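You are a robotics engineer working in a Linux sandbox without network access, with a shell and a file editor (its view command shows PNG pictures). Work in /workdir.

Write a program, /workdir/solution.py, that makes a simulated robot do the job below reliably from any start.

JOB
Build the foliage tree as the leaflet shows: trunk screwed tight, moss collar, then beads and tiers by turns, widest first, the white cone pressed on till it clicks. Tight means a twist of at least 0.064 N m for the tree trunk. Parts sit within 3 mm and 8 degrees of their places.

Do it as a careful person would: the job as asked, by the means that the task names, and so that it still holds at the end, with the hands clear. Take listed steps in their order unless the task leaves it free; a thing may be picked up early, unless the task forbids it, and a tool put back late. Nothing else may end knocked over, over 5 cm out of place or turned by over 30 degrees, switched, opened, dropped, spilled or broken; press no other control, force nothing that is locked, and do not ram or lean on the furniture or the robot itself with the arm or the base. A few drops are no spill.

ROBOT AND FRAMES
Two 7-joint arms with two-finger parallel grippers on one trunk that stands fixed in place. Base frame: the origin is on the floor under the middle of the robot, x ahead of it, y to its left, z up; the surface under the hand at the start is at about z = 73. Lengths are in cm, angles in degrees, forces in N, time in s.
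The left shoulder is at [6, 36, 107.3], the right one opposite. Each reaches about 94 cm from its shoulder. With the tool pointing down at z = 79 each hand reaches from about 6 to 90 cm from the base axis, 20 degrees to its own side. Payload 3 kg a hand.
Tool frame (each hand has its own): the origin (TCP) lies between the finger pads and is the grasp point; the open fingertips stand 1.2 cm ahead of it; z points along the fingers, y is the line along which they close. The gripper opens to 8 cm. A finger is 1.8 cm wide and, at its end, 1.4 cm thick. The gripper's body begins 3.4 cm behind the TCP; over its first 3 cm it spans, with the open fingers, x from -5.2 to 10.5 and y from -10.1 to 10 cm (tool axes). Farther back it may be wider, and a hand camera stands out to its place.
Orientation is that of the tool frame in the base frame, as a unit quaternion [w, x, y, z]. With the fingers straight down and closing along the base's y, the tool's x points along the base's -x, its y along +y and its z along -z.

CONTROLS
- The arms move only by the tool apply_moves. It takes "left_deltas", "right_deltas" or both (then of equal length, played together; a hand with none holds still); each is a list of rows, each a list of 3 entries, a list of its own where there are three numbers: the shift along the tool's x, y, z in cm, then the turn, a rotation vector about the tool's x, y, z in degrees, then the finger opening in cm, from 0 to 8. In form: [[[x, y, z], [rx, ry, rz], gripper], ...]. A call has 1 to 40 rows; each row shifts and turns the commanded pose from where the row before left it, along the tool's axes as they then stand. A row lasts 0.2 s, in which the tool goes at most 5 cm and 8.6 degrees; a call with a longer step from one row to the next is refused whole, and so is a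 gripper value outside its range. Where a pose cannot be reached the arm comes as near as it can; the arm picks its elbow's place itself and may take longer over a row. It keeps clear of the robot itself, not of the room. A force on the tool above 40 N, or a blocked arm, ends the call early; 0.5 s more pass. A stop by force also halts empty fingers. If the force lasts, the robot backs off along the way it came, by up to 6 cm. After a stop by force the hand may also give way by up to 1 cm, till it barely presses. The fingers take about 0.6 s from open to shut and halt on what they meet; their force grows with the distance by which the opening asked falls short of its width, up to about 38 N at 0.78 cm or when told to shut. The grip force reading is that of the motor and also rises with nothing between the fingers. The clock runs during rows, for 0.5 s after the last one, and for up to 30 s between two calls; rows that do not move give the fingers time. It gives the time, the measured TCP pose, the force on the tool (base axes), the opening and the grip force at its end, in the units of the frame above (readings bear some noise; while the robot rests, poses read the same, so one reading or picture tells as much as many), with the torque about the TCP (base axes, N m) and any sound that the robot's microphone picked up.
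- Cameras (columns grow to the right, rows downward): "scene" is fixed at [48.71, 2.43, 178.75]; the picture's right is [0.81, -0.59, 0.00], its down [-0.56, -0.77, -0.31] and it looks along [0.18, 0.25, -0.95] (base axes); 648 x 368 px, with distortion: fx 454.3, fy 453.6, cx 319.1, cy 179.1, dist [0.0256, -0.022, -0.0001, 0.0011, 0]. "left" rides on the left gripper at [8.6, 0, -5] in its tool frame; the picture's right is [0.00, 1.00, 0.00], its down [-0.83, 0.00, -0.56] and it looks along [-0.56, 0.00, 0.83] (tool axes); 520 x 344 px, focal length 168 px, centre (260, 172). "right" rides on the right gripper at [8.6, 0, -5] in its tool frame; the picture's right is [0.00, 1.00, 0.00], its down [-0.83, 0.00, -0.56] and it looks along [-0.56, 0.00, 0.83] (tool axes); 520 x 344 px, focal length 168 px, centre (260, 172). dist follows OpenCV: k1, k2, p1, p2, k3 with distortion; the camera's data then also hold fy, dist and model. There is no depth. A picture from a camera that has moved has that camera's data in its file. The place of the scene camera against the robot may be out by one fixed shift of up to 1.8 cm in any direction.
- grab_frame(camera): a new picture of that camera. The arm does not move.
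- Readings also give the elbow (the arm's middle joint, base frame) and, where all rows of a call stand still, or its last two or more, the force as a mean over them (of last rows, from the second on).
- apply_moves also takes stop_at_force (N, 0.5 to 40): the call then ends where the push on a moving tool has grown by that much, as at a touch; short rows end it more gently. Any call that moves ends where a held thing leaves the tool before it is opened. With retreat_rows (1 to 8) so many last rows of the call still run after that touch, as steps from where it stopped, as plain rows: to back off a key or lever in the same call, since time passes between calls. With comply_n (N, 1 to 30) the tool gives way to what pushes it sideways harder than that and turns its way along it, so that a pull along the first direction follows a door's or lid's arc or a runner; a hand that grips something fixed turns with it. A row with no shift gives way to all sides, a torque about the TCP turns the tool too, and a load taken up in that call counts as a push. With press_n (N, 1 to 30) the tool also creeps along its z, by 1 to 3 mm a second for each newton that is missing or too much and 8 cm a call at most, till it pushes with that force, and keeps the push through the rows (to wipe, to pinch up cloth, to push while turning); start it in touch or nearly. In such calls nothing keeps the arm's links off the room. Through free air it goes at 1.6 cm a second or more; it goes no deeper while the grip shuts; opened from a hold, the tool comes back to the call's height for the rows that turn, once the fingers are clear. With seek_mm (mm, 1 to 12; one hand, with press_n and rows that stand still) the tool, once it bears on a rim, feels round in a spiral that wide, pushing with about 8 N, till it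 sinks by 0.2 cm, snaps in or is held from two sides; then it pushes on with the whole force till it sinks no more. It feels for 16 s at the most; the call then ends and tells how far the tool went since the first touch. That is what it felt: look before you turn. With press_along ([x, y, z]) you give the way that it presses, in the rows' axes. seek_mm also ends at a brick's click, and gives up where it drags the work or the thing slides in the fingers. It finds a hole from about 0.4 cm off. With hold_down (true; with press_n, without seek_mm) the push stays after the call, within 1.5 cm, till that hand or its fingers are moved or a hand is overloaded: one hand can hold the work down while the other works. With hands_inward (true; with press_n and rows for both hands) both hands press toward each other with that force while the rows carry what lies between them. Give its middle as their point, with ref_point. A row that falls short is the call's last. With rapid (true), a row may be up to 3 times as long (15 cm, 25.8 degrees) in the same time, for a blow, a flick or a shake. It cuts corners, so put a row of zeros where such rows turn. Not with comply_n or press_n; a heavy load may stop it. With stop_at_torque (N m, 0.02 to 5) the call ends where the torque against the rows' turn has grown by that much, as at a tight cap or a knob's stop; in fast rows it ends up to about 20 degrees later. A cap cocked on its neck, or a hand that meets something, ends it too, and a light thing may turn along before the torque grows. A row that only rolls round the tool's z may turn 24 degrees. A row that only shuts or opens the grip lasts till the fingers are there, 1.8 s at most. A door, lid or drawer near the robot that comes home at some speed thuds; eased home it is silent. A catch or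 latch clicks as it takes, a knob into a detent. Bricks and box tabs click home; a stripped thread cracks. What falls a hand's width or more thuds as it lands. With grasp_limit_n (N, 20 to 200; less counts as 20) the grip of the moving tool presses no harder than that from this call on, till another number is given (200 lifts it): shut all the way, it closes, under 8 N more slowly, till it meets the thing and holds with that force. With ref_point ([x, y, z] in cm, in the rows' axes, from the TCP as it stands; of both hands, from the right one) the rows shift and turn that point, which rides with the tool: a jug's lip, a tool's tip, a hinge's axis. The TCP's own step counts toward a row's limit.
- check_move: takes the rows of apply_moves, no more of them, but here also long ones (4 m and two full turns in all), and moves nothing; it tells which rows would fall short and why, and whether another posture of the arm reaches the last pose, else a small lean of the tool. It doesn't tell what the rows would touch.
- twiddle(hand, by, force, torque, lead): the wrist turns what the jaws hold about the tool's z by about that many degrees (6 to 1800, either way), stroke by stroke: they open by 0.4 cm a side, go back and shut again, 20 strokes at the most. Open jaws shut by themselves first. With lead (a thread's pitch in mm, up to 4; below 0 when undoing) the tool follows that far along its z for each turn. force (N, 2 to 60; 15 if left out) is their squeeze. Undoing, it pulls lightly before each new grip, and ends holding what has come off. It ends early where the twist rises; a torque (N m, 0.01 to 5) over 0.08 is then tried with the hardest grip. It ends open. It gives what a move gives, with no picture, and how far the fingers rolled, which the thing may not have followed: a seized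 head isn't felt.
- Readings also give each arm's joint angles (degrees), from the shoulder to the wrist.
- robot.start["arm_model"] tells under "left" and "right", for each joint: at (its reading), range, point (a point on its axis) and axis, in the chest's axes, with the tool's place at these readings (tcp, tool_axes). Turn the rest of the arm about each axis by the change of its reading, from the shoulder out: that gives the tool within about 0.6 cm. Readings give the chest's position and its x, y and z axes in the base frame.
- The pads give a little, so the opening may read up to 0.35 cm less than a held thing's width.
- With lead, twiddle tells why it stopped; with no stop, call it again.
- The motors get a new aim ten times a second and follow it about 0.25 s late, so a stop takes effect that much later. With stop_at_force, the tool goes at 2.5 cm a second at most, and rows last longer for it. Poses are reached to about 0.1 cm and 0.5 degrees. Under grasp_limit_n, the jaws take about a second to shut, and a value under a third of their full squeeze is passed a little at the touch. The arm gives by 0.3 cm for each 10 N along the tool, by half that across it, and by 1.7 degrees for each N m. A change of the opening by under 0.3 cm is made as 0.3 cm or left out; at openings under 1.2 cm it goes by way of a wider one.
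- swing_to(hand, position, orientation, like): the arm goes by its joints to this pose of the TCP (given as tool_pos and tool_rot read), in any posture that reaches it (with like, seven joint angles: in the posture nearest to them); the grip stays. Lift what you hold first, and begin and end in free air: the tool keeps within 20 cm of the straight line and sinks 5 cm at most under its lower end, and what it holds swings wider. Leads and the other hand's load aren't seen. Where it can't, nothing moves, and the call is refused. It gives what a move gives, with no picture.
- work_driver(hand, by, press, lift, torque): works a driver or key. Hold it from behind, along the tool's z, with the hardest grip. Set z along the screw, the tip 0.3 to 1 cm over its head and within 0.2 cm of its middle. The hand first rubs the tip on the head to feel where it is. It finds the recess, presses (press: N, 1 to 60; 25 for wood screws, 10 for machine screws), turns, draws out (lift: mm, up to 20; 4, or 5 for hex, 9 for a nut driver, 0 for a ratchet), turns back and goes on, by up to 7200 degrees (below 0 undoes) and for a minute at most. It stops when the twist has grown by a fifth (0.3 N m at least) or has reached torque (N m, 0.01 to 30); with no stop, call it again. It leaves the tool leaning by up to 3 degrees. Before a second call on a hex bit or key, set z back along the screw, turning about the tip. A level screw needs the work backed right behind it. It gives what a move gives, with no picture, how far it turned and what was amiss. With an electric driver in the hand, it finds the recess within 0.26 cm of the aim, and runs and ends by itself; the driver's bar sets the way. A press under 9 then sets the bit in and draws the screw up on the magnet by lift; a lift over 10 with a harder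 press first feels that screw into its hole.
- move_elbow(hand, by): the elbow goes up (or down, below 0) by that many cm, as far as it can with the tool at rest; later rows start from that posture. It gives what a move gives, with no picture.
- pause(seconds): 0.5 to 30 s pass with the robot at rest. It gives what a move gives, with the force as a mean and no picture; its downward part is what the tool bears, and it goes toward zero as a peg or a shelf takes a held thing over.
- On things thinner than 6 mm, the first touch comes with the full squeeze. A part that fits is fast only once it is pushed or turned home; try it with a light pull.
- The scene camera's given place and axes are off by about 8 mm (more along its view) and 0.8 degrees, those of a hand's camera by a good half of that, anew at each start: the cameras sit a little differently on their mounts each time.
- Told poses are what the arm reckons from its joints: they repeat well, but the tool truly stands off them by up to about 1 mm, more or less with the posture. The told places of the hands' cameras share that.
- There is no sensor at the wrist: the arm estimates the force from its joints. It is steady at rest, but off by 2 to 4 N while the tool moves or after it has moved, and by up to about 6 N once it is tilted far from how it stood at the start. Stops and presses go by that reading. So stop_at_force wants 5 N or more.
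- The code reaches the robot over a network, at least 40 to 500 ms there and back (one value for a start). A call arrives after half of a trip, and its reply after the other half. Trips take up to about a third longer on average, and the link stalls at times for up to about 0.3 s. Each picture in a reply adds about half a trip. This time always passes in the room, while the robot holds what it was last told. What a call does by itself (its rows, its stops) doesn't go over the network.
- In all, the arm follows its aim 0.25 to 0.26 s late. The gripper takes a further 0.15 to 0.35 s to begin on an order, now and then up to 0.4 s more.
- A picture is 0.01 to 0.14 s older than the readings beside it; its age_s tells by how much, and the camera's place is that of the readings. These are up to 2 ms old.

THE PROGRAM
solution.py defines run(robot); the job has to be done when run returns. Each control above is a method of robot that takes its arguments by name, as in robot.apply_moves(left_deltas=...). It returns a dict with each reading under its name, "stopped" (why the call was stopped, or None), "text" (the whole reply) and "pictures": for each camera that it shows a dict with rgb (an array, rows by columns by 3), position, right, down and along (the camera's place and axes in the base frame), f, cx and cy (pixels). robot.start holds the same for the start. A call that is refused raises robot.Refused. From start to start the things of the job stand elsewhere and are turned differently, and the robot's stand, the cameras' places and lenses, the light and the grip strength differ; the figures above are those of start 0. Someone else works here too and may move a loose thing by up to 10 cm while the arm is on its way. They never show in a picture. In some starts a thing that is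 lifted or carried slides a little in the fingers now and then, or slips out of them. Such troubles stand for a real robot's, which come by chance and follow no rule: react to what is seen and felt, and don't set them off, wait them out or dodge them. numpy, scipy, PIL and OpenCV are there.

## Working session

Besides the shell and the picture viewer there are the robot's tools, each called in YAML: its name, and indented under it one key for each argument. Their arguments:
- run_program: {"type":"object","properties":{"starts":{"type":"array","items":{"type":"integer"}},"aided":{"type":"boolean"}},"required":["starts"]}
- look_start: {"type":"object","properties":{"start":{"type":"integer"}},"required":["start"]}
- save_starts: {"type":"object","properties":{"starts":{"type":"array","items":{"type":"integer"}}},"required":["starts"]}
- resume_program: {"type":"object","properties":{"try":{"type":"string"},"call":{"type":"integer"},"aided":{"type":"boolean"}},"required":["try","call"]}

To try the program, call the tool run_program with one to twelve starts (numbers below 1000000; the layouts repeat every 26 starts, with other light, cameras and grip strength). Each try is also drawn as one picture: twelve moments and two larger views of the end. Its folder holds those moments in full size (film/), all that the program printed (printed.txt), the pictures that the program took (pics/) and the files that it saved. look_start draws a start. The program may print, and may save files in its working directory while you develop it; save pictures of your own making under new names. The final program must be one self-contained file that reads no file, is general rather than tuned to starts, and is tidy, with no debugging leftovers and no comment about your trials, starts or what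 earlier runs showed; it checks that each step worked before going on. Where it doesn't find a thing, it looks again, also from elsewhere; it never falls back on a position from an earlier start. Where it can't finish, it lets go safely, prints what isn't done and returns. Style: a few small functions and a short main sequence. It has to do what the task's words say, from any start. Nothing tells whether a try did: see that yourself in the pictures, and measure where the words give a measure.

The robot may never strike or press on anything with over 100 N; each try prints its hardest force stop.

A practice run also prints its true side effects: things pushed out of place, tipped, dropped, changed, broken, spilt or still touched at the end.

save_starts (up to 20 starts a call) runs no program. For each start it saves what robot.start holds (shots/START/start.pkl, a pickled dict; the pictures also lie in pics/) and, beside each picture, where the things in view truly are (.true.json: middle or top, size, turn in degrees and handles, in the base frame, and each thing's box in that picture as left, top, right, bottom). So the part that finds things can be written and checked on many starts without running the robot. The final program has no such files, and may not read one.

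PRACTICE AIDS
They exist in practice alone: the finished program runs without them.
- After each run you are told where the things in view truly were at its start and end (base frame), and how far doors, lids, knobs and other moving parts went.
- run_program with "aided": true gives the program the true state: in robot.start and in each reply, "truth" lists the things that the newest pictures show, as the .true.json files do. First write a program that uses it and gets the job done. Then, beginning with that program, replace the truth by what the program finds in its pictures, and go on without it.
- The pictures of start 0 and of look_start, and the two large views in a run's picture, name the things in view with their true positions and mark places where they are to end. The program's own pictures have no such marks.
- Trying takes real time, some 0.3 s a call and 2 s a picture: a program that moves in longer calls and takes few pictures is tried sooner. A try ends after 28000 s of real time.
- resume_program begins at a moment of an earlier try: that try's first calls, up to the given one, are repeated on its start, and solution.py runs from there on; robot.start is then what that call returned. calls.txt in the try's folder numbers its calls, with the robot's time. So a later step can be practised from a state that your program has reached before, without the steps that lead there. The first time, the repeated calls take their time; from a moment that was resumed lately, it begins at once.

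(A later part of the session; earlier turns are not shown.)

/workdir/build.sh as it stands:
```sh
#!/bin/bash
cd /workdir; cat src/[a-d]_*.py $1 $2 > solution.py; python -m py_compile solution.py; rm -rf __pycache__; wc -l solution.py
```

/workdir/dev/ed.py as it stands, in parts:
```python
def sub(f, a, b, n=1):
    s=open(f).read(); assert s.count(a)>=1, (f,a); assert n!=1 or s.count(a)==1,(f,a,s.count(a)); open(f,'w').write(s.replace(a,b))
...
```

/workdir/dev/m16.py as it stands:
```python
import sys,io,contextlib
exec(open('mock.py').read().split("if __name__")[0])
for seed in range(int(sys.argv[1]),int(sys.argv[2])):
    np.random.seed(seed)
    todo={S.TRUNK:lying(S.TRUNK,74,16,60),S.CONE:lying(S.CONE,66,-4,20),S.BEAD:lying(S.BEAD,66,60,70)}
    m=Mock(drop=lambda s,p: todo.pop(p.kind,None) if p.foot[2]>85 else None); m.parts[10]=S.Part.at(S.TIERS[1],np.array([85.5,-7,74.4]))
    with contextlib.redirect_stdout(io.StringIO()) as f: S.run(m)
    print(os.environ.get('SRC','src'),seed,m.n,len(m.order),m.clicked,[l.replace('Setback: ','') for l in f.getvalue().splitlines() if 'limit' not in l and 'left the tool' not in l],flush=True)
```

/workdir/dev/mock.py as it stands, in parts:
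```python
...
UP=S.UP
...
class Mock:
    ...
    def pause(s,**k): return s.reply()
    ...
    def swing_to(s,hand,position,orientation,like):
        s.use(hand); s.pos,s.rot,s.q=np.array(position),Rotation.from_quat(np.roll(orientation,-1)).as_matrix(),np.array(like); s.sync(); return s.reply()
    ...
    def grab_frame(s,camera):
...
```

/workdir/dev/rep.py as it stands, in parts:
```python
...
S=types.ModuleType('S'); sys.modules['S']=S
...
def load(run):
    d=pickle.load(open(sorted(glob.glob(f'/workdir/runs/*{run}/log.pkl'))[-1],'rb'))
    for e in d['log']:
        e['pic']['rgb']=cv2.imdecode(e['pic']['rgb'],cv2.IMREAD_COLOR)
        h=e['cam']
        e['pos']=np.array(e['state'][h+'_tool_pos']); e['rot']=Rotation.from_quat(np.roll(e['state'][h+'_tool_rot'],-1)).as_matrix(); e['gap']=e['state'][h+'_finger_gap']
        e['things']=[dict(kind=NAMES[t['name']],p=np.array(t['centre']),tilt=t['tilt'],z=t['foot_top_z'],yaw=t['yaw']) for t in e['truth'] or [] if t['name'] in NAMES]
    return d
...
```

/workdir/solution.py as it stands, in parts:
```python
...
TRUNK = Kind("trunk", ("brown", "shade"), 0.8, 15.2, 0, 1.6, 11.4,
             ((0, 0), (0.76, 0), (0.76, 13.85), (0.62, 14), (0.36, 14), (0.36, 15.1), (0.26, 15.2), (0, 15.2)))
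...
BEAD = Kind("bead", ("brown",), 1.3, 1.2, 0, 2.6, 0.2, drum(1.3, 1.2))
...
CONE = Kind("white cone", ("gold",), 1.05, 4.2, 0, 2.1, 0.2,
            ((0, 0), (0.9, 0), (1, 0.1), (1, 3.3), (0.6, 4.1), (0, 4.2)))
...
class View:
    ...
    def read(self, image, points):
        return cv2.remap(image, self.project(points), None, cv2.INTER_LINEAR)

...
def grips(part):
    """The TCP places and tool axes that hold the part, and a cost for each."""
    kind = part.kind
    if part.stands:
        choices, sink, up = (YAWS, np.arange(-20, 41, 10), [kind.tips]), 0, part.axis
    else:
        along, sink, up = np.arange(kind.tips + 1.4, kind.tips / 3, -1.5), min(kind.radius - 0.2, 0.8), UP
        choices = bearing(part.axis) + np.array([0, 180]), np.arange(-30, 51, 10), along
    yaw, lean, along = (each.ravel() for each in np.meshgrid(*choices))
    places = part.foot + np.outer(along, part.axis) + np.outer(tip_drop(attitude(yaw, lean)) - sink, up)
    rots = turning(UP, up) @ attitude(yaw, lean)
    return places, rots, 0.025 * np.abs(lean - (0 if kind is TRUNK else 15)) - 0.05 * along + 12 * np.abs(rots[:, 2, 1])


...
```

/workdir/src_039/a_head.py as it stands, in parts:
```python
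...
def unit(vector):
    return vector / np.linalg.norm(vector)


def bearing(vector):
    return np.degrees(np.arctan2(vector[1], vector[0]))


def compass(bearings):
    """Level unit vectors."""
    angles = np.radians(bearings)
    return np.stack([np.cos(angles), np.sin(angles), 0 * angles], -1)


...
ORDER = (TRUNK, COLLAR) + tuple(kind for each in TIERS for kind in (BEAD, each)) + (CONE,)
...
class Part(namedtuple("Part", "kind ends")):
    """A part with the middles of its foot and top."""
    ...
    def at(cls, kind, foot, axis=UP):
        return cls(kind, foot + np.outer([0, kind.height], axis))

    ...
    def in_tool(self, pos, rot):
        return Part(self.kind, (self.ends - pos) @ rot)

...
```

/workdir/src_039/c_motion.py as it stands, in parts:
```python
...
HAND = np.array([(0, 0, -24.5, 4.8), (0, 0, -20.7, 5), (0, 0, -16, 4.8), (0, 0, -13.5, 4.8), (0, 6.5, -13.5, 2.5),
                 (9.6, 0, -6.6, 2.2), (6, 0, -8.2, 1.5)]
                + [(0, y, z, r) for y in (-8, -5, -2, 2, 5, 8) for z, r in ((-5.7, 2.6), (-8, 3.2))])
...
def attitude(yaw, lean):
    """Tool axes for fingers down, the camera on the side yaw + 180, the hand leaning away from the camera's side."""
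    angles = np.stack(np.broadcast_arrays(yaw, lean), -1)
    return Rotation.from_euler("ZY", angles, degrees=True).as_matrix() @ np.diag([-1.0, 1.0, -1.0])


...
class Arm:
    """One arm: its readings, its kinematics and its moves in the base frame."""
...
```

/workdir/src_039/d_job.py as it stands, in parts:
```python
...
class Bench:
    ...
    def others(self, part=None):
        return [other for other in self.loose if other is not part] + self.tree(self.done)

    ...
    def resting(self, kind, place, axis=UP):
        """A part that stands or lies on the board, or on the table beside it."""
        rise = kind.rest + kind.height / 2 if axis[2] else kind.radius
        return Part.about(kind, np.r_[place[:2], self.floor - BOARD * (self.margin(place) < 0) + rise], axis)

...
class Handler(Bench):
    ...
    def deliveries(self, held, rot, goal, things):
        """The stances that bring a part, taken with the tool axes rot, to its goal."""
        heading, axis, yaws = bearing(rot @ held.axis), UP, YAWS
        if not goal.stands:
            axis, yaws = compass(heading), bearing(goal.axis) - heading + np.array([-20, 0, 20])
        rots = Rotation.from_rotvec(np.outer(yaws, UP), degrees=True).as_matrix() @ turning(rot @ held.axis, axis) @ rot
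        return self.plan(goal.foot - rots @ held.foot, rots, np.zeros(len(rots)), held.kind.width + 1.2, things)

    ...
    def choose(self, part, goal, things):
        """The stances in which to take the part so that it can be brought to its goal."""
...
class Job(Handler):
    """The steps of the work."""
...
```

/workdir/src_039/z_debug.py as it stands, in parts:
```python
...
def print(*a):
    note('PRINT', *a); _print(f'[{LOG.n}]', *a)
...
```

resume_program:
  try: "039_start358"
  call: 947

```text
start 358: the program ran to its end; ended at 1967 s after 20 calls; force stops 0; side effects: tree tier4 is still touched; tree top is still touched; picture: runs/040_start358/film.png
truly, at the start (base frame, cm): moss collar middle [67.2, 40.0, 74.6], turned -90.0 degrees; spacer bead middle [79.7, 33.3, 74.7], turned -90.0 degrees; widest tier middle [82.7, 58.0, 75.2], turned -90.0 degrees; spacer bead middle [79.6, 27.5, 74.7], turned -90.0 degrees; wide tier middle [83.7, -3.5, 74.9], turned -90.0 degrees; spacer bead middle [79.7, 21.7, 74.7], turned -90.0 degrees; middle tier middle [81.7, 11.3, 75.2], turned -90.0 degrees; spacer bead middle [70.2, 9.0, 74.7], turned -90.0 degrees; narrow tier middle [79.7, 42.7, 74.9], turned -90.0 degrees; spacer bead middle [72.3, 3.0, 74.7], turned -90.0 degrees; narrowest tier middle [69.2, 50.0, 75.2], turned -90.0 degrees; tree trunk middle [67.7, 16.0, 81.7], turned -90.0 degrees; white cone topper middle [85.4, 30.5, 76.2], turned -90.0 degrees; concrete tree base middle [67.7, 27.5, 76.8], turned -90.0 degrees; tree board middle [76.2, 27.5, 75.0], turned -90.0 degrees
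truly, at the end (base frame, cm): widest tier middle [67.7, 27.6, 80.5], turned -113.0 degrees; wide tier middle [67.6, 27.5, 83.4], turned -18.0 degrees; middle tier middle [67.7, 27.6, 85.7], turned -77.0 degrees; narrow tier middle [67.7, 27.5, 88.6], turned -148.0 degrees; narrowest tier middle [67.7, 27.6, 91.1], turned -113.0 degrees; tree trunk middle [67.7, 27.5, 85.7], turned -77.0 degrees; white cone topper middle [67.7, 27.6, 97.9], turned -76.0 degrees; concrete tree base middle [67.7, 27.5, 76.8], turned -90.0 degrees; tree board middle [76.2, 27.5, 75.0], turned -90.0 degrees; tree leaflet middle [104.3, 28.9, 86.3], turned -90.0 degrees
start [67.66, 26.74, 102.96] F [5.7, -1.0, -4.1] M [0.54, -0.05, 0.63] q [40.8, 50.6, -16.0, 84.4, -76.1, 117.1, -51.6] elbow [29.79, 18.49, 121.21] gap 1.95 None
right [44.04, -42.01, 108.26] [-2.8, -40.12, 138.49]
[[ 0.    1.   -0.  ]
 [-0.34  0.    0.94]
 [ 0.94 -0.    0.34]]
0 [67.63, 26.76, 102.03] F [2.8, -1.9, -2.9] M [0.21, 0.07, 0.45] q [40.6, 51.6, -15.9, 84.0, -75.6, 117.1, -50.9] elbow [30.0, 18.4, 120.71] gap 1.95 None
   rest [2.7, -1.9, -2.9]
1 [67.63, 26.75, 101.05] F [2.5, -1.6, -1.7] M [0.19, 0.03, 0.29] q [40.4, 52.8, -15.7, 83.4, -75.1, 117.0, -50.3] elbow [30.3, 18.31, 120.09] gap 1.95 None
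   rest [2.3, -1.5, -2.1]
2 [67.61, 26.72, 100.01] F [3.1, -1.8, -2.0] M [0.2, -0.05, 0.38] q [40.3, 54.0, -15.5, 82.7, -74.7, 117.0, -49.7] elbow [30.51, 18.1, 119.49] gap 1.95 None
   rest [3.3, -1.8, -2.2]
3 [67.61, 26.71, 99.04] F [4.3, -1.5, -1.8] M [0.32, -0.03, 0.39] q [40.1, 55.1, -15.3, 82.0, -74.3, 117.0, -49.2] elbow [30.7, 18.0, 118.81] gap 1.95 None
   rest [4.4, -1.5, -1.8]
4 [67.65, 26.8, 98.03] F [3.5, -1.7, -1.4] M [0.24, 0.12, 0.33] q [39.9, 56.3, -15.2, 81.4, -73.9, 116.8, -48.6] elbow [31.01, 17.98, 118.21] gap 1.95 None
   rest [3.3, -1.7, -1.4]
5 [67.66, 26.81, 97.31] F [3.4, -2.1, 3.6] M [0.08, 0.12, 0.43] q [39.6, 57.2, -15.0, 80.7, -73.5, 116.7, -48.1] elbow [31.12, 17.99, 117.7] gap 1.95 None
   rest [3.4, -2.1, 3.3]
6 [67.7, 26.86, 97.3] F [4.3, -2.5, 1.4] M [0.16, 0.01, 0.4] q [39.6, 57.2, -15.0, 80.6, -73.4, 116.6, -48.2] elbow [31.2, 18.02, 117.71] gap 1.95 stopped in row 1 (left hand): the force on the tool changed by as much as was asked; the commanded pose now lies on the row's line, as far along as the tool got
   rest [4.7, -1.3, 2.0]
```

```bash
cd /workdir && ./build.sh && cmp solution.py solution_039.py; ls runs/040_start358/pics runs/040_start358/film; python - <<'E'
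import cv2,glob,json,numpy as np
fs=sorted(glob.glob('/workdir/runs/040_start358/pics/*.png'))
ims=[]
for f in fs[-3:]:
    c=json.load(open(f[:-4]+'.json')); p=np.array([67.7,22,93])-c['position']; z=p@c['along']; im=cv2.imread(f)
    if 'scene' in f:
        u,v=c['cx']+c['f']*(p@c['right'])/z,c['cy']+c['f']*(p@c['down'])/z
        im=cv2.warpAffine(im,np.array([[4,0,350-4*u],[0,4,350-4*v]]),(700,700),flags=cv2.INTER_CUBIC)
    else: im=cv2.resize(im,(700,463)); im=np.vstack([im,np.zeros((237,700,3),np.uint8)])
    ims.append(im)
cv2.imwrite('/workdir/pics/v.png',np.hstack(ims))
E
```

```text
1069 solution.py
runs/040_start358/film:
00_0s.png
01_48s.png
02_100s.png
03_174s.png
04_320s.png
05_500s.png
06_732s.png
07_960s.png
08_1195s.png
09_1483s.png
10_1841s.png
11_1967s.png

runs/040_start358/pics:
1013_scene.json
1013_scene.png
1014_left.json
1014_left.png
1015_right.json
1015_right.png
1030_scene.json
1030_scene.png
1031_left.json
1031_left.png
1032_right.json
1032_right.png
```

View /workdir/pics/v.png

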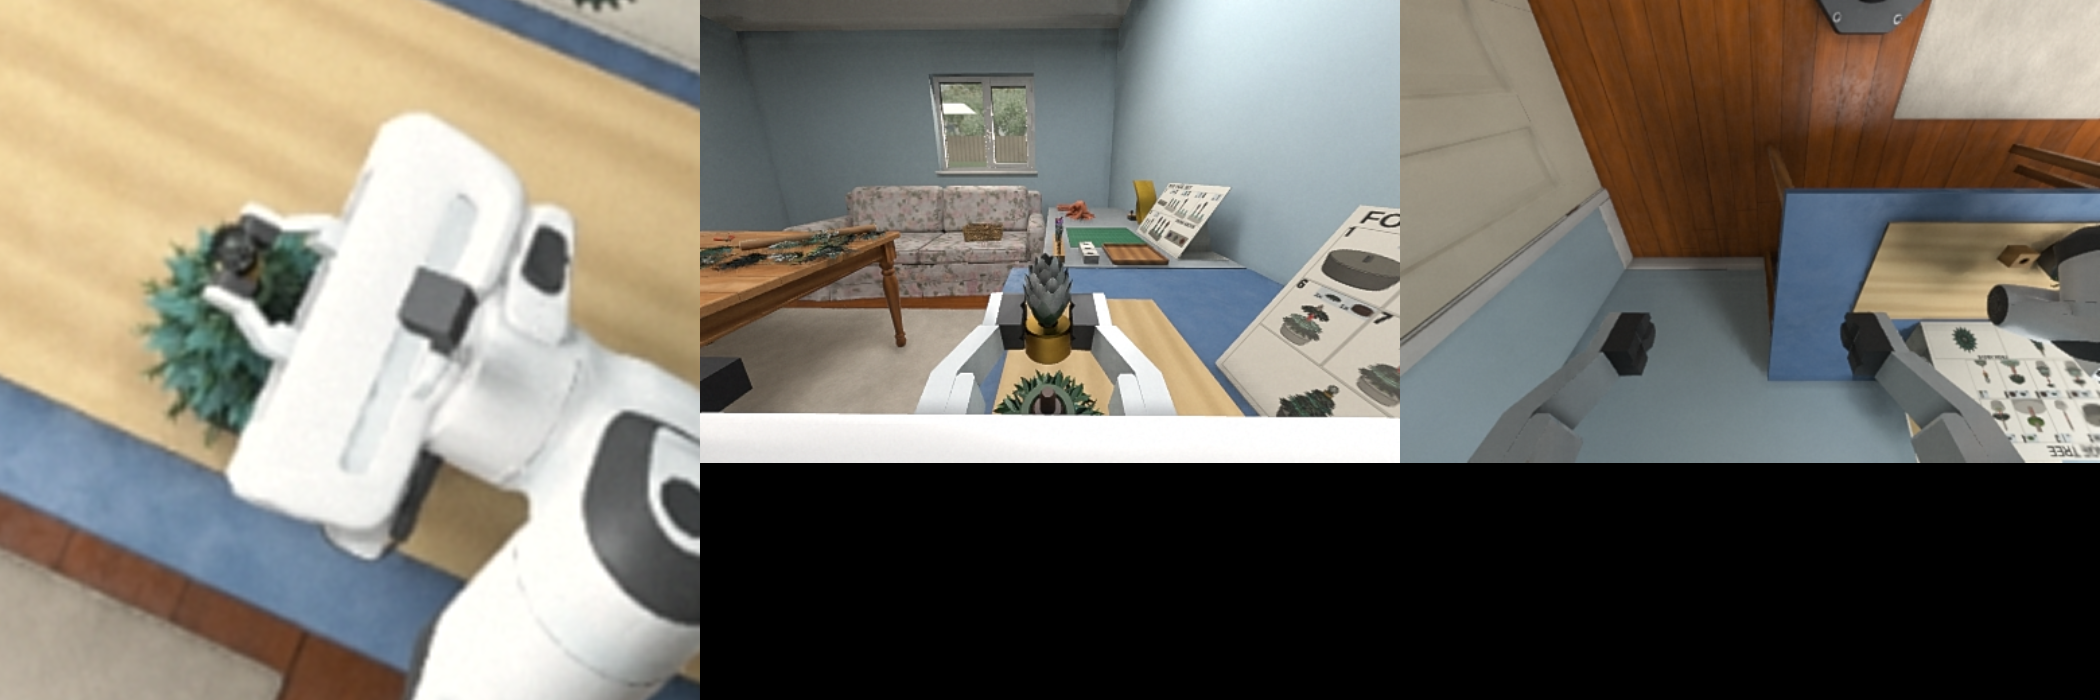

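```bash
cd /workdir && cat > src/x_probe.py <<'E'


def run(robot):
    right = Arm.__new__(Arm)
    def q(rot): return np.roll(Rotation.from_matrix(rot).as_quat(), 1).tolist()
    print(robot.start["left_tool_pos"], robot.start["right_tool_pos"])
    s = robot.swing_to(hand="left", position=[55, 12, 112], orientation=q(attitude(90, 0)))
    for yaw, lean, pos in ((90, 0, [55, -8, 112]), (90, 20, [55, -10, 114])):
        s = robot.swing_to(hand="right", position=pos, orientation=q(attitude(yaw, 70 + lean)))
        robot.pause(seconds=0.5)
        robot.grab_frame(camera="right")
    for yaw in (-90, -45, 0):
        try:
            s = robot.swing_to(hand="left", position=[55, 12, 112], orientation=q(attitude(yaw, 0)))
        except robot.Refused as e:
            print(yaw, e); continue
        robot.pause(seconds=0.5)
        robot.grab_frame(camera="right")
        print(yaw, s["left_tool_pos"], s["left_tool_rot"])
E
./build.sh src/x_probe.py
```

```text
1088 solution.py
```

resume_program:
  try: "039_start358"
  call: 2

```text
start 358: the program crashed; ended at 7 s after 2 calls; force stops 0; side effects: none; picture: runs/041_start358/film.png
truly, at the start (base frame, cm): moss collar middle [67.2, 40.0, 74.6], turned -90.0 degrees; spacer bead middle [79.7, 33.3, 74.7], turned -90.0 degrees; widest tier middle [82.7, 58.0, 75.2], turned -90.0 degrees; spacer bead middle [79.6, 27.5, 74.7], turned -90.0 degrees; wide tier middle [83.7, -3.5, 74.9], turned -90.0 degrees; spacer bead middle [79.7, 21.7, 74.7], turned -90.0 degrees; middle tier middle [81.7, 11.3, 75.2], turned -90.0 degrees; spacer bead middle [70.2, 9.0, 74.7], turned -90.0 degrees; narrow tier middle [79.7, 42.7, 74.9], turned -90.0 degrees; spacer bead middle [72.3, 3.0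, 74.7], turned -90.0 degrees; narrowest tier middle [69.2, 50.0, 75.2], turned -90.0 degrees; tree trunk middle [67.7, 16.0, 81.7], turned -90.0 degrees; white cone topper middle [85.4, 30.5, 76.2], turned -90.0 degrees; concrete tree base middle [67.7, 27.5, 76.8], turned -90.0 degrees; tree board middle [76.2, 27.5, 75.0], turned -90.0 degrees
truly, at the end (base frame, cm): moss collar middle [67.2, 40.0, 74.6], turned -90.0 degrees; spacer bead middle [79.7, 33.3, 74.7], turned -90.0 degrees; widest tier middle [82.7, 58.0, 75.2], turned -90.0 degrees; spacer bead middle [79.6, 27.5, 74.7], turned -90.0 degrees; wide tier middle [83.7, -3.5, 74.9], turned -90.0 degrees; spacer bead middle [79.7, 21.7, 74.7], turned -90.0 degrees; middle tier middle [81.7, 11.3, 75.2], turned -90.0 degrees; spacer bead middle [70.2, 9.0, 74.7], turned -90.0 degrees; narrow tier middle [79.7, 42.7, 74.9], turned -90.0 degrees; spacer bead middle [72.3, 3.0, 74.7], turned -90.0 degrees; narrowest tier middle [69.2, 50.0, 75.2], turned -90.0 degrees; tree trunk middle [67.7, 16.0, 81.7], turned -90.0 degrees; white cone topper middle [85.4, 30.5, 76.2], turned -90.0 degrees; concrete tree base middle [67.7, 27.5, 76.8], turned -90.0 degrees
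[56.54, 39.74, 107.8] [43.95, -42.12, 108.28]
Traceback (most recent call last):
  File "solution.py", line 1078, in run
    s = robot.swing_to(hand="right", position=pos, orientation=q(attitude(yaw, 70 + lean)))
Refused: it found no way there; nothing moved
```

```bash
cd /workdir && cat > src/x_probe.py <<'E'


def run(robot):
    def q(rot): return np.roll(Rotation.from_matrix(rot).as_quat(), 1).tolist()
    cam = robot.grab_frame(camera="scene")["pictures"]["scene"]
    eye, along = np.array(cam["position"]), np.array(cam["along"])
    pos = eye + along * (128 - eye[2]) / along[2]
    print(eye, pos)
    z = unit(np.cross([0, 1, 0], -along)); z *= np.sign(z[0])
    for roll in (0, 90, -90, 135, -135):
        x = along; y = np.cross(z, x)
        rot = np.c_[x, y, z] @ Rotation.from_euler("z", roll, degrees=True).as_matrix()
        try:
            s = robot.swing_to(hand="left", position=(pos + 6 * z).tolist(), orientation=q(rot))
        except robot.Refused as e:
            print(roll, e); continue
        robot.pause(seconds=0.5)
        robot.grab_frame(camera="scene")
        print("POSE", roll, s["left_tool_pos"], s["left_tool_rot"])
E
./build.sh src/x_probe.py
```

```text
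1088 solution.py
```

resume_program:
  try: "039_start358"
  call: 2

```text
start 358: the program ran to its end; ended at 29 s after 16 calls; force stops 0; side effects: none; picture: runs/042_start358/film.png
truly, at the start (base frame, cm): moss collar middle [67.2, 40.0, 74.6], turned -90.0 degrees; spacer bead middle [79.7, 33.3, 74.7], turned -90.0 degrees; widest tier middle [82.7, 58.0, 75.2], turned -90.0 degrees; spacer bead middle [79.6, 27.5, 74.7], turned -90.0 degrees; wide tier middle [83.7, -3.5, 74.9], turned -90.0 degrees; spacer bead middle [79.7, 21.7, 74.7], turned -90.0 degrees; middle tier middle [81.7, 11.3, 75.2], turned -90.0 degrees; spacer bead middle [70.2, 9.0, 74.7], turned -90.0 degrees; narrow tier middle [79.7, 42.7, 74.9], turned -90.0 degrees; spacer bead middle [72.3, 3.0, 74.7], turned -90.0 degrees; narrowest tier middle [69.2, 50.0, 75.2], turned -90.0 degrees; tree trunk middle [67.7, 16.0, 81.7], turned -90.0 degrees; white cone topper middle [85.4, 30.5, 76.2], turned -90.0 degrees; concrete tree base middle [67.7, 27.5, 76.8], turned -90.0 degrees; tree board middle [76.2, 27.5, 75.0], turned -90.0 degrees
truly, at the end (base frame, cm): moss collar middle [67.2, 40.0, 74.6], turned -90.0 degrees; spacer bead middle [79.7, 33.3, 74.7], turned -90.0 degrees; widest tier middle [82.7, 58.0, 75.2], turned -90.0 degrees; spacer bead middle [79.6, 27.5, 74.7], turned -90.0 degrees; wide tier middle [83.7, -3.5, 74.9], turned -90.0 degrees; spacer bead middle [79.7, 21.7, 74.7], turned -90.0 degrees; middle tier middle [81.7, 11.3, 75.2], turned -90.0 degrees; spacer bead middle [70.2, 9.0, 74.7], turned -90.0 degrees; narrow tier middle [79.7, 42.7, 74.9], turned -90.0 degrees; spacer bead middle [72.3, 3.0, 74.7],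 turned -90.0 degrees; narrowest tier middle [69.2, 50.0, 75.2], turned -90.0 degrees; tree trunk middle [67.7, 16.0, 81.7], turned -90.0 degrees; white cone topper middle [85.4, 30.5, 76.2], turned -90.0 degrees
[ 51.73  13.23 180.52] [ 62.56447018  17.83720639 128.        ]
POSE 0 [68.39, 17.79, 129.19] [0.774, 0.027, 0.632, 0.032]
POSE 90 [68.45, 17.85, 129.26] [0.525, 0.464, 0.426, 0.572]
POSE -90 [68.46, 17.88, 129.23] [0.572, -0.427, 0.467, -0.523]
POSE 135 [68.48, 17.87, 129.2] [0.266, 0.593, 0.215, 0.729]
POSE -135 [68.48, 17.84, 129.18] [-0.328, 0.571, -0.268, 0.703]
```

```bash
cd /workdir && ./build.sh && cmp solution.py solution_039.py; cd dev && python - <<'E'
from rep import *
import json,re
fs=sorted(glob.glob('/workdir/runs/042_start358/pics/*scene.png'),key=lambda f:int(os.path.basename(f).split('_')[0]))[-5:]
poses=[(eval(m[0]),eval(m[1])) for m in re.findall(r'POSE \S+ (\[.*?\]) (\[.*?\])',open('/workdir/runs/042_start358/printed.txt').read())]
ims=[]
for f,(pos,q) in zip(fs,poses):
    c=json.load(open(f[:-4]+'.json')); rot=Rotation.from_quat(np.roll(q,-1)).as_matrix()
    def pr(t):
        p=pos+rot@t-c['position']; z=p@c['along']; return np.array([c['cx']+c['f']*(p@c['right'])/z,c['cy']+c['f']*(p@c['down'])/z]),c['f']/z
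    (u,v),k=pr([0,0,-8]); sc=1.9
    im=cv2.warpAffine(cv2.imread(f),np.array([[sc,0,250-sc*u],[0,sc,250-sc*v]]),(500,500),flags=cv2.INTER_CUBIC)
    for b in list(S.HAND)+[(0,0,0,.2),(-5.2,0,-3.4,.2),(-5.2,0,-6.4,.2)]:
        p,k=pr(b[:3]); cv2.circle(im,tuple(((p-[u,v])*sc+250).astype(int)),int(b[3]*k*sc),(0,0,255),1)
    ims.append(im)
ims.append(ims[0]*0)
cv2.imwrite('/workdir/pics/v.png',np.vstack([np.hstack(ims[:3]),np.hstack(ims[3:])]))
E
```

```text
1069 solution.py
```

View /workdir/pics/v.png

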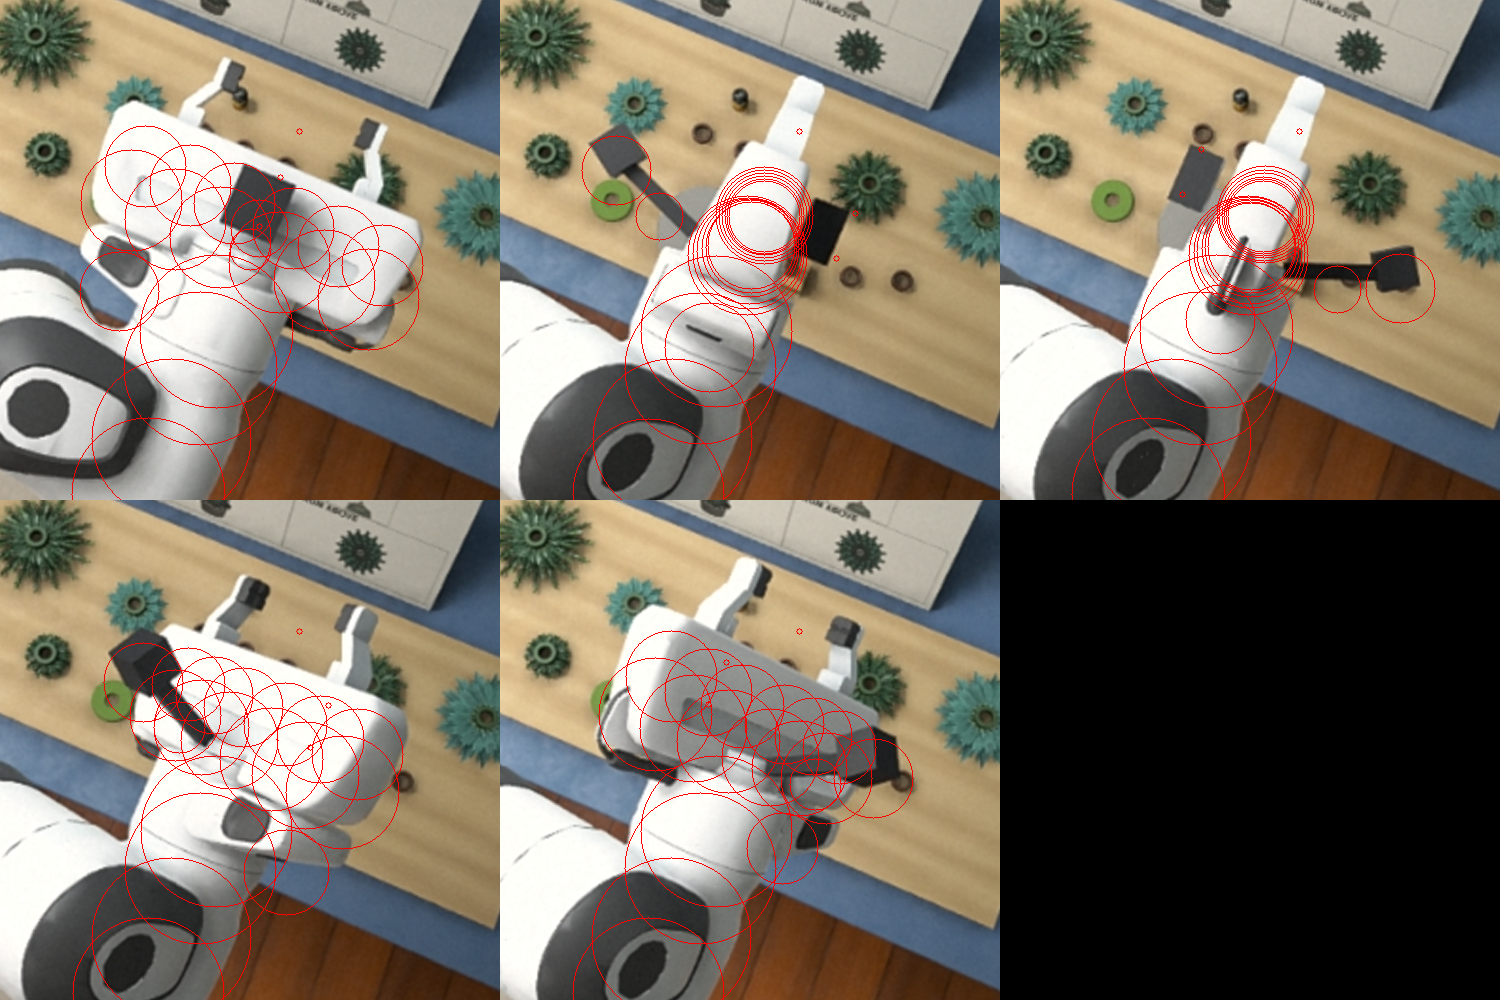

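```bash
cd /workdir/dev && python - <<'E'
from ed import *
sub(C,"(9.6, 0, -6.6, 2.2), (6, 0, -8.2, 1.5)]","(9.6, 0, -6.6, 2.2), (6, 0, -8.2, 1.5), (-3.8, 0, -5, 2.1)]")
E
grep -n "^BEAD\|^CONE\|^TIERS\|^COLLAR\|^TRUNK\|^BASE\|^Kind\|^ORDER\|^TABLE" -A1 ../src/a_head.py | head -40
cat > m17.py <<'E'
"""Grips and deliveries chosen in a plain run."""
import sys
exec(open('mock.py').read().split("if __name__")[0]); np.random.seed(int(sys.argv[1]))
_s=S.Job.seize
def sz(j,p):
    _s(j,p); r=j.arm.rot; print('take',j.done,p.kind.name,p.foot[:2].round(0),'yaw %.0f lean %.0f'%(S.bearing(r[:,1])-90,np.degrees(np.arcsin(r[2,0]))))
S.Job.seize=sz
m=Mock(int(sys.argv[1])); t=time.time(); S.run(m); print(m.n,len(m.order),m.clicked,m.worst)
E
(SRC=src_039 python m17.py 1 > /tmp/a1.txt &) ; python m17.py 1 > /tmp/a2.txt; sleep 3; paste /tmp/a1.txt /tmp/a2.txt | column -t -s$'\t'
```

```text
67:Kind = namedtuple("Kind", "name colours radius height rest width tips profile")
68-
--
79:BASE = Kind("base", ("grey", "lime", "brown"), 5.6, 4.0, 0, 11.2, 0, ((0, 0), (4.45, 0), (5.7, 3.5), (5.4, 4), (0, 4)))
80:TRUNK = Kind("trunk", ("brown", "shade"), 0.8, 15.2, 0, 1.6, 11.4,
81-             ((0, 0), (0.76, 0), (0.76, 13.85), (0.62, 14), (0.36, 14), (0.36, 15.1), (0.26, 15.2), (0, 15.2)))
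--
83:COLLAR = Kind("moss collar", ("lime",), 2.7, 1.0, 0, 5.25, 0.2, drum(2.7, 1.0))
84:BEAD = Kind("bead", ("brown",), 1.3, 1.2, 0, 2.6, 0.2, drum(1.3, 1.2))
85:TIERS = (tier("widest", "green", 7.5, 0.9), tier("wide", "teal", 6.4, 0.3), tier("middle", "green", 5.3, 0.9),
86-         tier("narrow", "teal", 4.3, 0.3), tier("narrowest", "green", 3.3, 0.8))
--
88:CONE = Kind("white cone", ("gold",), 1.05, 4.2, 0, 2.1, 0.2,
89-            ((0, 0), (0.9, 0), (1, 0.1), (1, 3.3), (0.6, 4.1), (0, 4.2)))
90:ORDER = (TRUNK, COLLAR) + tuple(kind for each in TIERS for kind in (BEAD, each)) + (CONE,)
91:TABLE = 73.0  # about; the board's true level is felt
92-BOARD, HOLDER, STUD, SHOULDER = 1.1, 3.0, 1.4, 14.0  # heights; the last is where the trunk narrows to a pinbash: column: command not found
```

```bash
cd /workdir/dev && paste /tmp/a1.txt /tmp/a2.txt | expand -t 60; cat > m18.py <<'E'
"""Can a lying bead or cone be taken and threaded at each stage?"""
import sys
exec(open('mock.py').read().split("if __name__")[0])
m=Mock(1); j=S.Job(m); j.floor=74.1; j.base=np.array([67.7,27.5]); j.middle=np.array([76.2,27.5,0]); j.half=np.array([16,41.]); j.home=j.arm.shoulder
j.holder=[(67.7,16,3,77.1)]; n=0.45*UP-0.89*j.ahead; j.wall=np.r_[n,-n@np.array([94.2,27.5,73.1])]
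for done in (2,6,8,10,12):
    j.done=done; kind=S.ORDER[done]; level=j.seat.foot[2]; level=level if kind is S.CONE else max(level+.2,j.pin-3.9-kind.tips)
    goal=S.Part.at(kind,np.r_[j.base,level]); things=[o for o in j.others() if o.kind is not S.TRUNK]
    for place in ((69,47),(70,60),(69,-5)):
        row=[]; place=np.array([*place,0.])
        for h in np.r_[0,90,180,270]+S.bearing(j.home-place):
            st=next(j.choose(j.resting(kind,place,S.compass(h)),goal,things),None)
            if st is None: row.append('   -    '); continue
            part=j.resting(kind,place,S.compass(h)); d=j.deliveries(part.in_tool(st.pos,st.rot),st.rot,goal,things)[0]
            row.append('%3.0f%s %.1f'%(np.degrees(np.arcsin(-d.rot[2,2])),'^' if d.rot[2,0]>0 else 'v',d.room))
        print(done,kind.name[:5],place[:2].astype(int),'|'.join(row),flush=True)
E
(SRC=src_039 python m18.py > /tmp/b1.txt &) ; python m18.py > /tmp/b2.txt; sleep 3; paste /tmp/b1.txt /tmp/b2.txt | expand -t 64
```

```text
take 0 bead [80. 33.] yaw -180 lean 10                      take 0 bead [80. 33.] yaw -192 lean 0
take 0 bead [80. 22.] yaw -60 lean 10                       take 0 bead [80. 22.] yaw -60 lean 10
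take 0 bead [80. 27.] yaw -192 lean 10                      take 0 bead [80. 27.] yaw -144 lean 0
take 0 white cone [85. 31.] yaw -156 lean 10                take 0 white cone [85. 31.] yaw -156 lean 10
take 0 trunk [68. 16.] yaw -144 lean 0                      take 0 trunk [68. 16.] yaw -144 lean 0
take 1 moss collar [67. 40.] yaw -252 lean 20               take 1 moss collar [67. 40.] yaw -240 lean 20
take 2 bead [70.  9.] yaw -108 lean 20                      take 2 bead [70.  9.] yaw -36 lean 10
take 3 widest tier [83. 58.] yaw -156 lean 10               take 3 widest tier [83. 58.] yaw -156 lean 10
take 4 bead [65.  4.] yaw -48 lean 10                       take 4 bead [65.  4.] yaw -132 lean 20
take 5 wide tier [84. -4.] yaw -204 lean 30                 take 5 wide tier [84. -4.] yaw -204 lean 30
take 6 bead [72.  3.] yaw -120 lean 10                      take 6 bead [72.  3.] yaw -192 lean 10
take 7 middle tier [82. 11.] yaw -192 lean 10               take 7 middle tier [82. 11.] yaw -192 lean 10
take 8 bead [70. -3.] yaw 72 lean 20                        take 8 bead [70. -3.] yaw 72 lean 20
take 9 narrow tier [80. 43.] yaw -252 lean 20               take 9 narrow tier [80. 43.] yaw -252 lean 20
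take 10 bead [68. 59.] yaw -84 lean 10                      take 10 bead [68. 59.] yaw -132 lean 10
take 11 narrowest tier [69. 50.] yaw -156 lean 10           take 11 narrowest tier [69. 50.] yaw -156 lean 10
take 12 white cone [65. -9.] yaw -156 lean 20               take 12 white cone [65. -9.] yaw -192 lean 10
The tree is built.                                          The tree is built.
837 12 True 13.061001521466565                              838 12 True 13.17092157369062
2 bead [69 47] -20^ 4.5|-20^ 4.5| 10v 3.2| 20v 5.3              2 bead [69 47] -10^ 5.3|-10^ 5.3| 10v 3.2| 10v 3.2
2 bead [70 60] -10^ 8.4|-20^ 4.5| 10v 3.2| 20v 5.3              2 bead [70 60] -10^ 5.3|-10^ 5.3| 10v 3.2| 10v 3.2
2 bead [69 -5]  20v 5.3|-20^ 4.5|-10^ 6.4|-20^ 4.5              2 bead [69 -5]  10v 3.2|-10^ 5.3|-10^ 5.3| 10v 3.2
6 bead [69 47] -10^ 1.6| 20v 1.5| 20v 1.5| 20v 1.5              6 bead [69 47]  -0^ 1.2| 20v 1.5| 20v 1.5| 20v 1.5
6 bead [70 60] -10^ 2.9|-20^ 1.6| 20v 1.5| 20v 1.5              6 bead [70 60]  20v 1.5| 20v 1.5| 20v 1.5| 20v 1.5
6 bead [69 -5]  20v 1.5|-20^ 1.6|-10^ 2.9|-20^ 1.6              6 bead [69 -5]  20v 1.5| 20v 1.5| -0^ 1.2| 20v 1.5
8 bead [69 47] -10^ 1.1| 20v 1.5| 20v 1.5| 20v 1.5              8 bead [69 47]  20v 0.8| 20v 1.5| 20v 1.5| 20v 1.5
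8 bead [70 60] -10^ 1.1| 20v 1.5| 20v 1.5| 20v 1.5              8 bead [70 60]  20v 1.5| 20v 1.5| 20v 1.5| 20v 1.5
8 bead [69 -5]  20v 1.5| 20v 1.5|-10^ 1.1| 20v 1.5              8 bead [69 -5]  20v 1.5| 20v 1.5|   -    | 20v 1.5
10 bead [69 47]  -0^ 0.6| 20v 0.7| 20v 1.6| 20v 1.6             10 bead [69 47]  20v 0.7| 20v 1.6| 20v 1.6| 20v 1.6
10 bead [70 60]  20v 1.6| 20v 1.6| 20v 1.6| 20v 1.6             10 bead [70 60]  20v 1.6| 20v 1.6| 20v 1.6| 20v 1.6
10 bead [69 -5]  20v 1.6| 20v 1.6| -0^ 0.6| 20v 1.6             10 bead [69 -5]  20v 1.6| 20v 1.6|   -    | 20v 1.6
12 white [69 47] -20^ 0.4|-20^ 0.4| 30v 3.1|-10^ 0.8            12 white [69 47]  10v 0.7| 10v 0.7| 30v 3.1| 20v 2.5
12 white [70 60] -10^ 0.8|-20^ 0.4| 10v 0.7| 20v 2.5            12 white [70 60]  10v 0.7| 10v 0.7| 10v 0.7| 10v 0.7
12 white [69 -5]  10v 0.7| 20v 2.5|-10^ 0.8| 20v 2.5            12 white [69 -5]  10v 0.7| 10v 0.7|   -    | 10v 0.7
```

```bash
cd /workdir/dev && python - <<'E'
from ed import *
sub(C,'''    return places, rots, 0.025 * np.abs(lean - (0 if kind is TRUNK else 15)) - 0.05 * along + 12 * np.abs(rots[:, 2, 1])
''','''    cost = 0.025 * np.abs(lean - (0 if kind is TRUNK else 15)) - 0.05 * along + 12 * np.abs(rots[:, 2, 1])
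    if kind in (BEAD, CONE):  # a wrist toward a lying part's top will stand clear of the tree
        cost += 3 * rots[:, :2, 2] @ part.axis[:2]
    return places, rots, cost
''')
E
python m18.py > /tmp/b2.txt & python m16.py 0 3; wait; cat /tmp/b2.txt; cat ../src/z_debug.py | head -70; grep -n "_PLANS = " ../runs/02[2-4]_start*/solution.py | cut -c1-420 | head -1; ls
```

```text
src 0 982 12 True ['The tree is built.']
src 1 982 12 True ['The tree is built.']
src 2 945 12 True ['The tree is built.']
2 bead [69 47]  20v 5.3| 30v 6.1| 30v 7.3| 30v 7.3
2 bead [70 60]  30v 6.1| 30v 7.3| 20v 5.3| 30v 7.3
2 bead [69 -5]  30v 7.3| 30v 7.3| -0v 1.2| 30v 7.3
6 bead [69 47]  20v 0.8| 30v 2.6| 30v 3.0| 30v 3.0
6 bead [70 60]  30v 2.6| 30v 3.0| 20v 1.5| 30v 3.0
6 bead [69 -5]  30v 3.0| 30v 3.0| -0^ 1.2| 30v 3.0
8 bead [69 47]  20v 0.8| 30v 2.6| 30v 3.0| 30v 3.0
8 bead [70 60]  30v 2.6| 30v 3.0| 20v 1.5| 30v 3.0
8 bead [69 -5]  30v 3.0| 30v 3.0|   -    | 30v 3.0
10 bead [69 47]  20v 0.7| 20v 1.6| 30v 2.9| 30v 2.9
10 bead [70 60]  30v 0.7| 30v 2.9| 20v 1.6| 30v 2.9
10 bead [69 -5]  30v 2.9| 30v 2.9|   -    | 30v 2.9
12 white [69 47]  20v 2.5| 20v 2.5| 30v 3.1| 30v 3.1
12 white [70 60]  30v 3.1| 30v 3.1| 20v 2.5| 30v 3.1
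12 white [69 -5]  30v 3.1| 30v 3.1|   -    | 30v 3.1


# ---------------------------------------------------------------- development logging
import pickle as _pickle, sys as _sys, time as _time, traceback as _tb
np.set_printoptions(precision=2, suppress=True, linewidth=200)
_LINES = []
_NAMES = {"moss collar": "moss collar", "spacer bead": "bead", "white cone topper": "white cone", "tree trunk": "trunk", "concrete tree base": "base",
          **{k + " tier": k + " tier" for k in ("widest", "wide", "middle", "narrow", "narrowest")}}
def note(*a):
    _LINES.append(' '.join(map(str, a)))
def _where():
    f = _sys._getframe(2); out = []
    while f:
        n = f.f_code.co_name
        if n in dir(Job) and n not in ('advance', '__init__') or n == 'solve_mount': out.append(n)
        f = f.f_back
    return '/'.join(out[::-1])
class Logged:
    def __init__(s, robot):
        s.r = robot; s.start = robot.start; s.Refused = robot.Refused; s.last = robot.start; s.log = []; s.n = 0; s.fits = []
        s.truth = robot.start.get('truth')
    def __getattr__(s, name):
        def f(**kw):
            s.n += 1
            try: r = getattr(s.r, name)(**kw)
            except s.Refused as e:
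                note(f'  #{s.n} {name} REFUSED {e}'); raise
            if r.get('truth') is not None: s.truth = r['truth']
            if name == 'grab_frame':
                p = r['pictures'][kw['camera']]
                s.log.append(dict(n=s.n, tag=_where(), cam=kw['camera'], done=JOB.done, mount=JOB.arm.mount, floor=JOB.floor, held=JOB.held and (JOB.held.kind.name, JOB.held.ends),
                                  pic={k: (cv2.imencode('.png', v)[1] if k == 'rgb' else v) for k, v in p.items()},
                                  state={k: v for k, v in s.last.items() if k not in ('pictures', 'truth', 'text', 'arm_model')}, truth=r.get('truth')))
            elif name != 'check_move':
                s.last = r
                extra = [l for l in r['text'].split('\n') if not l.startswith(('left', 'right', 'chest', 'clock', 'truth', 'stops so far'))]
                h = 'right' if 'right_deltas' in kw or kw.get('hand') == 'right' or name == 'pause' and JOB.arm.side == 'right' else 'left'
                note(f"  #{s.n} {r['clock']:.0f}s {name[:5]} {_where()[-24:]} {r[h+'_tool_pos']} gap {r[h+'_finger_gap']} F {r[h+'_force']} q {[round(a) for a in r[h+'_joint angles']]}", ' | '.join(e[:70] for e in extra))
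            return r
        return f
    def save(s):
        open('notes.txt', 'w').write('\n'.join(_LINES) + '\n')
        _pickle.dump(dict(log=s.log, fits=s.fits, start={k: v for k, v in s.start.items() if k != 'pictures'}), open('log.pkl', 'wb'))
def _true(kind, near):
    c = [t for t in LOG.truth or [] if _NAMES.get(t['name']) == kind.name]
    if not c: return ''
    t = min(c, key=lambda t: np.linalg.norm(np.array(t['centre']) - near.ends.mean(0)))
    return f"err {(near.ends.mean(0) - t['centre'])[:2]} top {near.ends[:, 2].max() - t['foot_top_z'][1]:.2f} tilt {t['tilt']}"
_fit = fit
def fit(views, part, *a, **k):
    p, sc = _fit(views, part, *a, **k); w = _where()
    if 'solve_mount' not in w:
        note(f'FIT {w} {p.kind.name} pic{len(LOG.log) - 1} score {sc:.2f} foot {p.foot} moved {p.foot - part.foot} axis {p.axis}', _true(p.kind, p))
        LOG.fits.append(dict(tag=w, pic=len(LOG.log) - 1, views=len(views), kind=p.kind.name, start=part.ends, ends=p.ends, score=sc))
    return p, sc
_solve = solve_mount
def solve_mount(views, target, mount):
    m, w = _solve(views, target, mount); note('MOUNT', m[:3], np.degrees(m[3:] - mount[3:]), 'worst %.1f' % w, 'floor %.2f' % target.foot[2]); return m, w
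def _wrap(name, after=None):
    old = getattr(Job, name)
    def new(self, *a, **k):
        r = old(self, *a, **k)
        if after: after(self, a, r)
        return r
    setattr(Job, name, new)
_init = Job.__init__
def _new_init(self, robot):
    global JOB
    JOB = self; _init(self, robot)
Job.__init__ = _new_init
../runs/022_start10/solution.py:1022:_PLANS = {(38.83, 46.03, 176.3): {'trunk': ('down', 0.1, 0.8)}, (49.23, 11.15, 180.18): {'trunk': ('up', 0.7, 1.0)}, (45.34, 14.37, 179.23): {'tier': ('down', 0.1, 0.9)}, (41.62, 17.23, 178.55): {'bead': ('down', 0.1, 0.9)}, (50.36, 55.88, 176.84): {'tier': ('up', 0.5, 1), 'scone': ('down', 0.1, 0.6)}, (51.59, 26.43, 181.7): {'collar': ('down', 0.1, 0.9), 'cone': ('down', 0.1, 0.9
aided.py
c1.py
c2.py
c3.py
c4.py
c5.py
c6.py
c7.py
c8.py
collect.py
dbg_res.py
debug.py
drops_gen.py
e1.py
e2.py
e3.py
e4.py
e40.py
e41.py
e42.py
e43.py
e5.py
e50.py
e51.py
e52.py
e6.py
e60.py
e61.py
e62.py
ed.py
final_views.py
kin.py
lib0.py
logs.py
m1.py
m10.py
m11.py
m12.py
m13.py
m14.py
m15.py
m16.py
m17.py
m18.py
m2.py
m3.py
m4.py
m5.py
m6.out
m6.py
m7.py
m8.py
m9.py
mkdrops.py
mkres.py
mock.py
mont.py
motion.py
mounts.pkl
moves.py
n.sh
near.py
off.py
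ov.py
ov2.py
plan0.py
plan1.py
plans.txt
rep.py
res314.py
res322.py
samples.py
sv.py
sv2.py
sv3.py
sv3r.py
svr.py
t1.py
t2.py
t20.py
t21.py
t22.py
t23.py
t24.py
t25.py
t26.py
t27.py
t28.py
t29.py
t3.py
t30.py
t31.py
t32.py
t33.py
t34.py
t35.py
t36.py
t37.py
t38.py
t39.py
t4.py
t44.py
t45.py
t46.py
t47.py
t48.py
t49.py
t5.py
t50.py
t51.py
t52.py
t53.py
t54.py
t55.py
t56.py
t57.py
t58.py
t59.py
t6.py
t60.py
t61.py
t62.py
t63.py
t64.py
t65.py
t66.py
t67.py
t68.py
t69.py
t7.py
t8.py
t9.py
v1.py
vis0.py
vis1.py
vis2.py
x1.py
x2.py
x3.py
```

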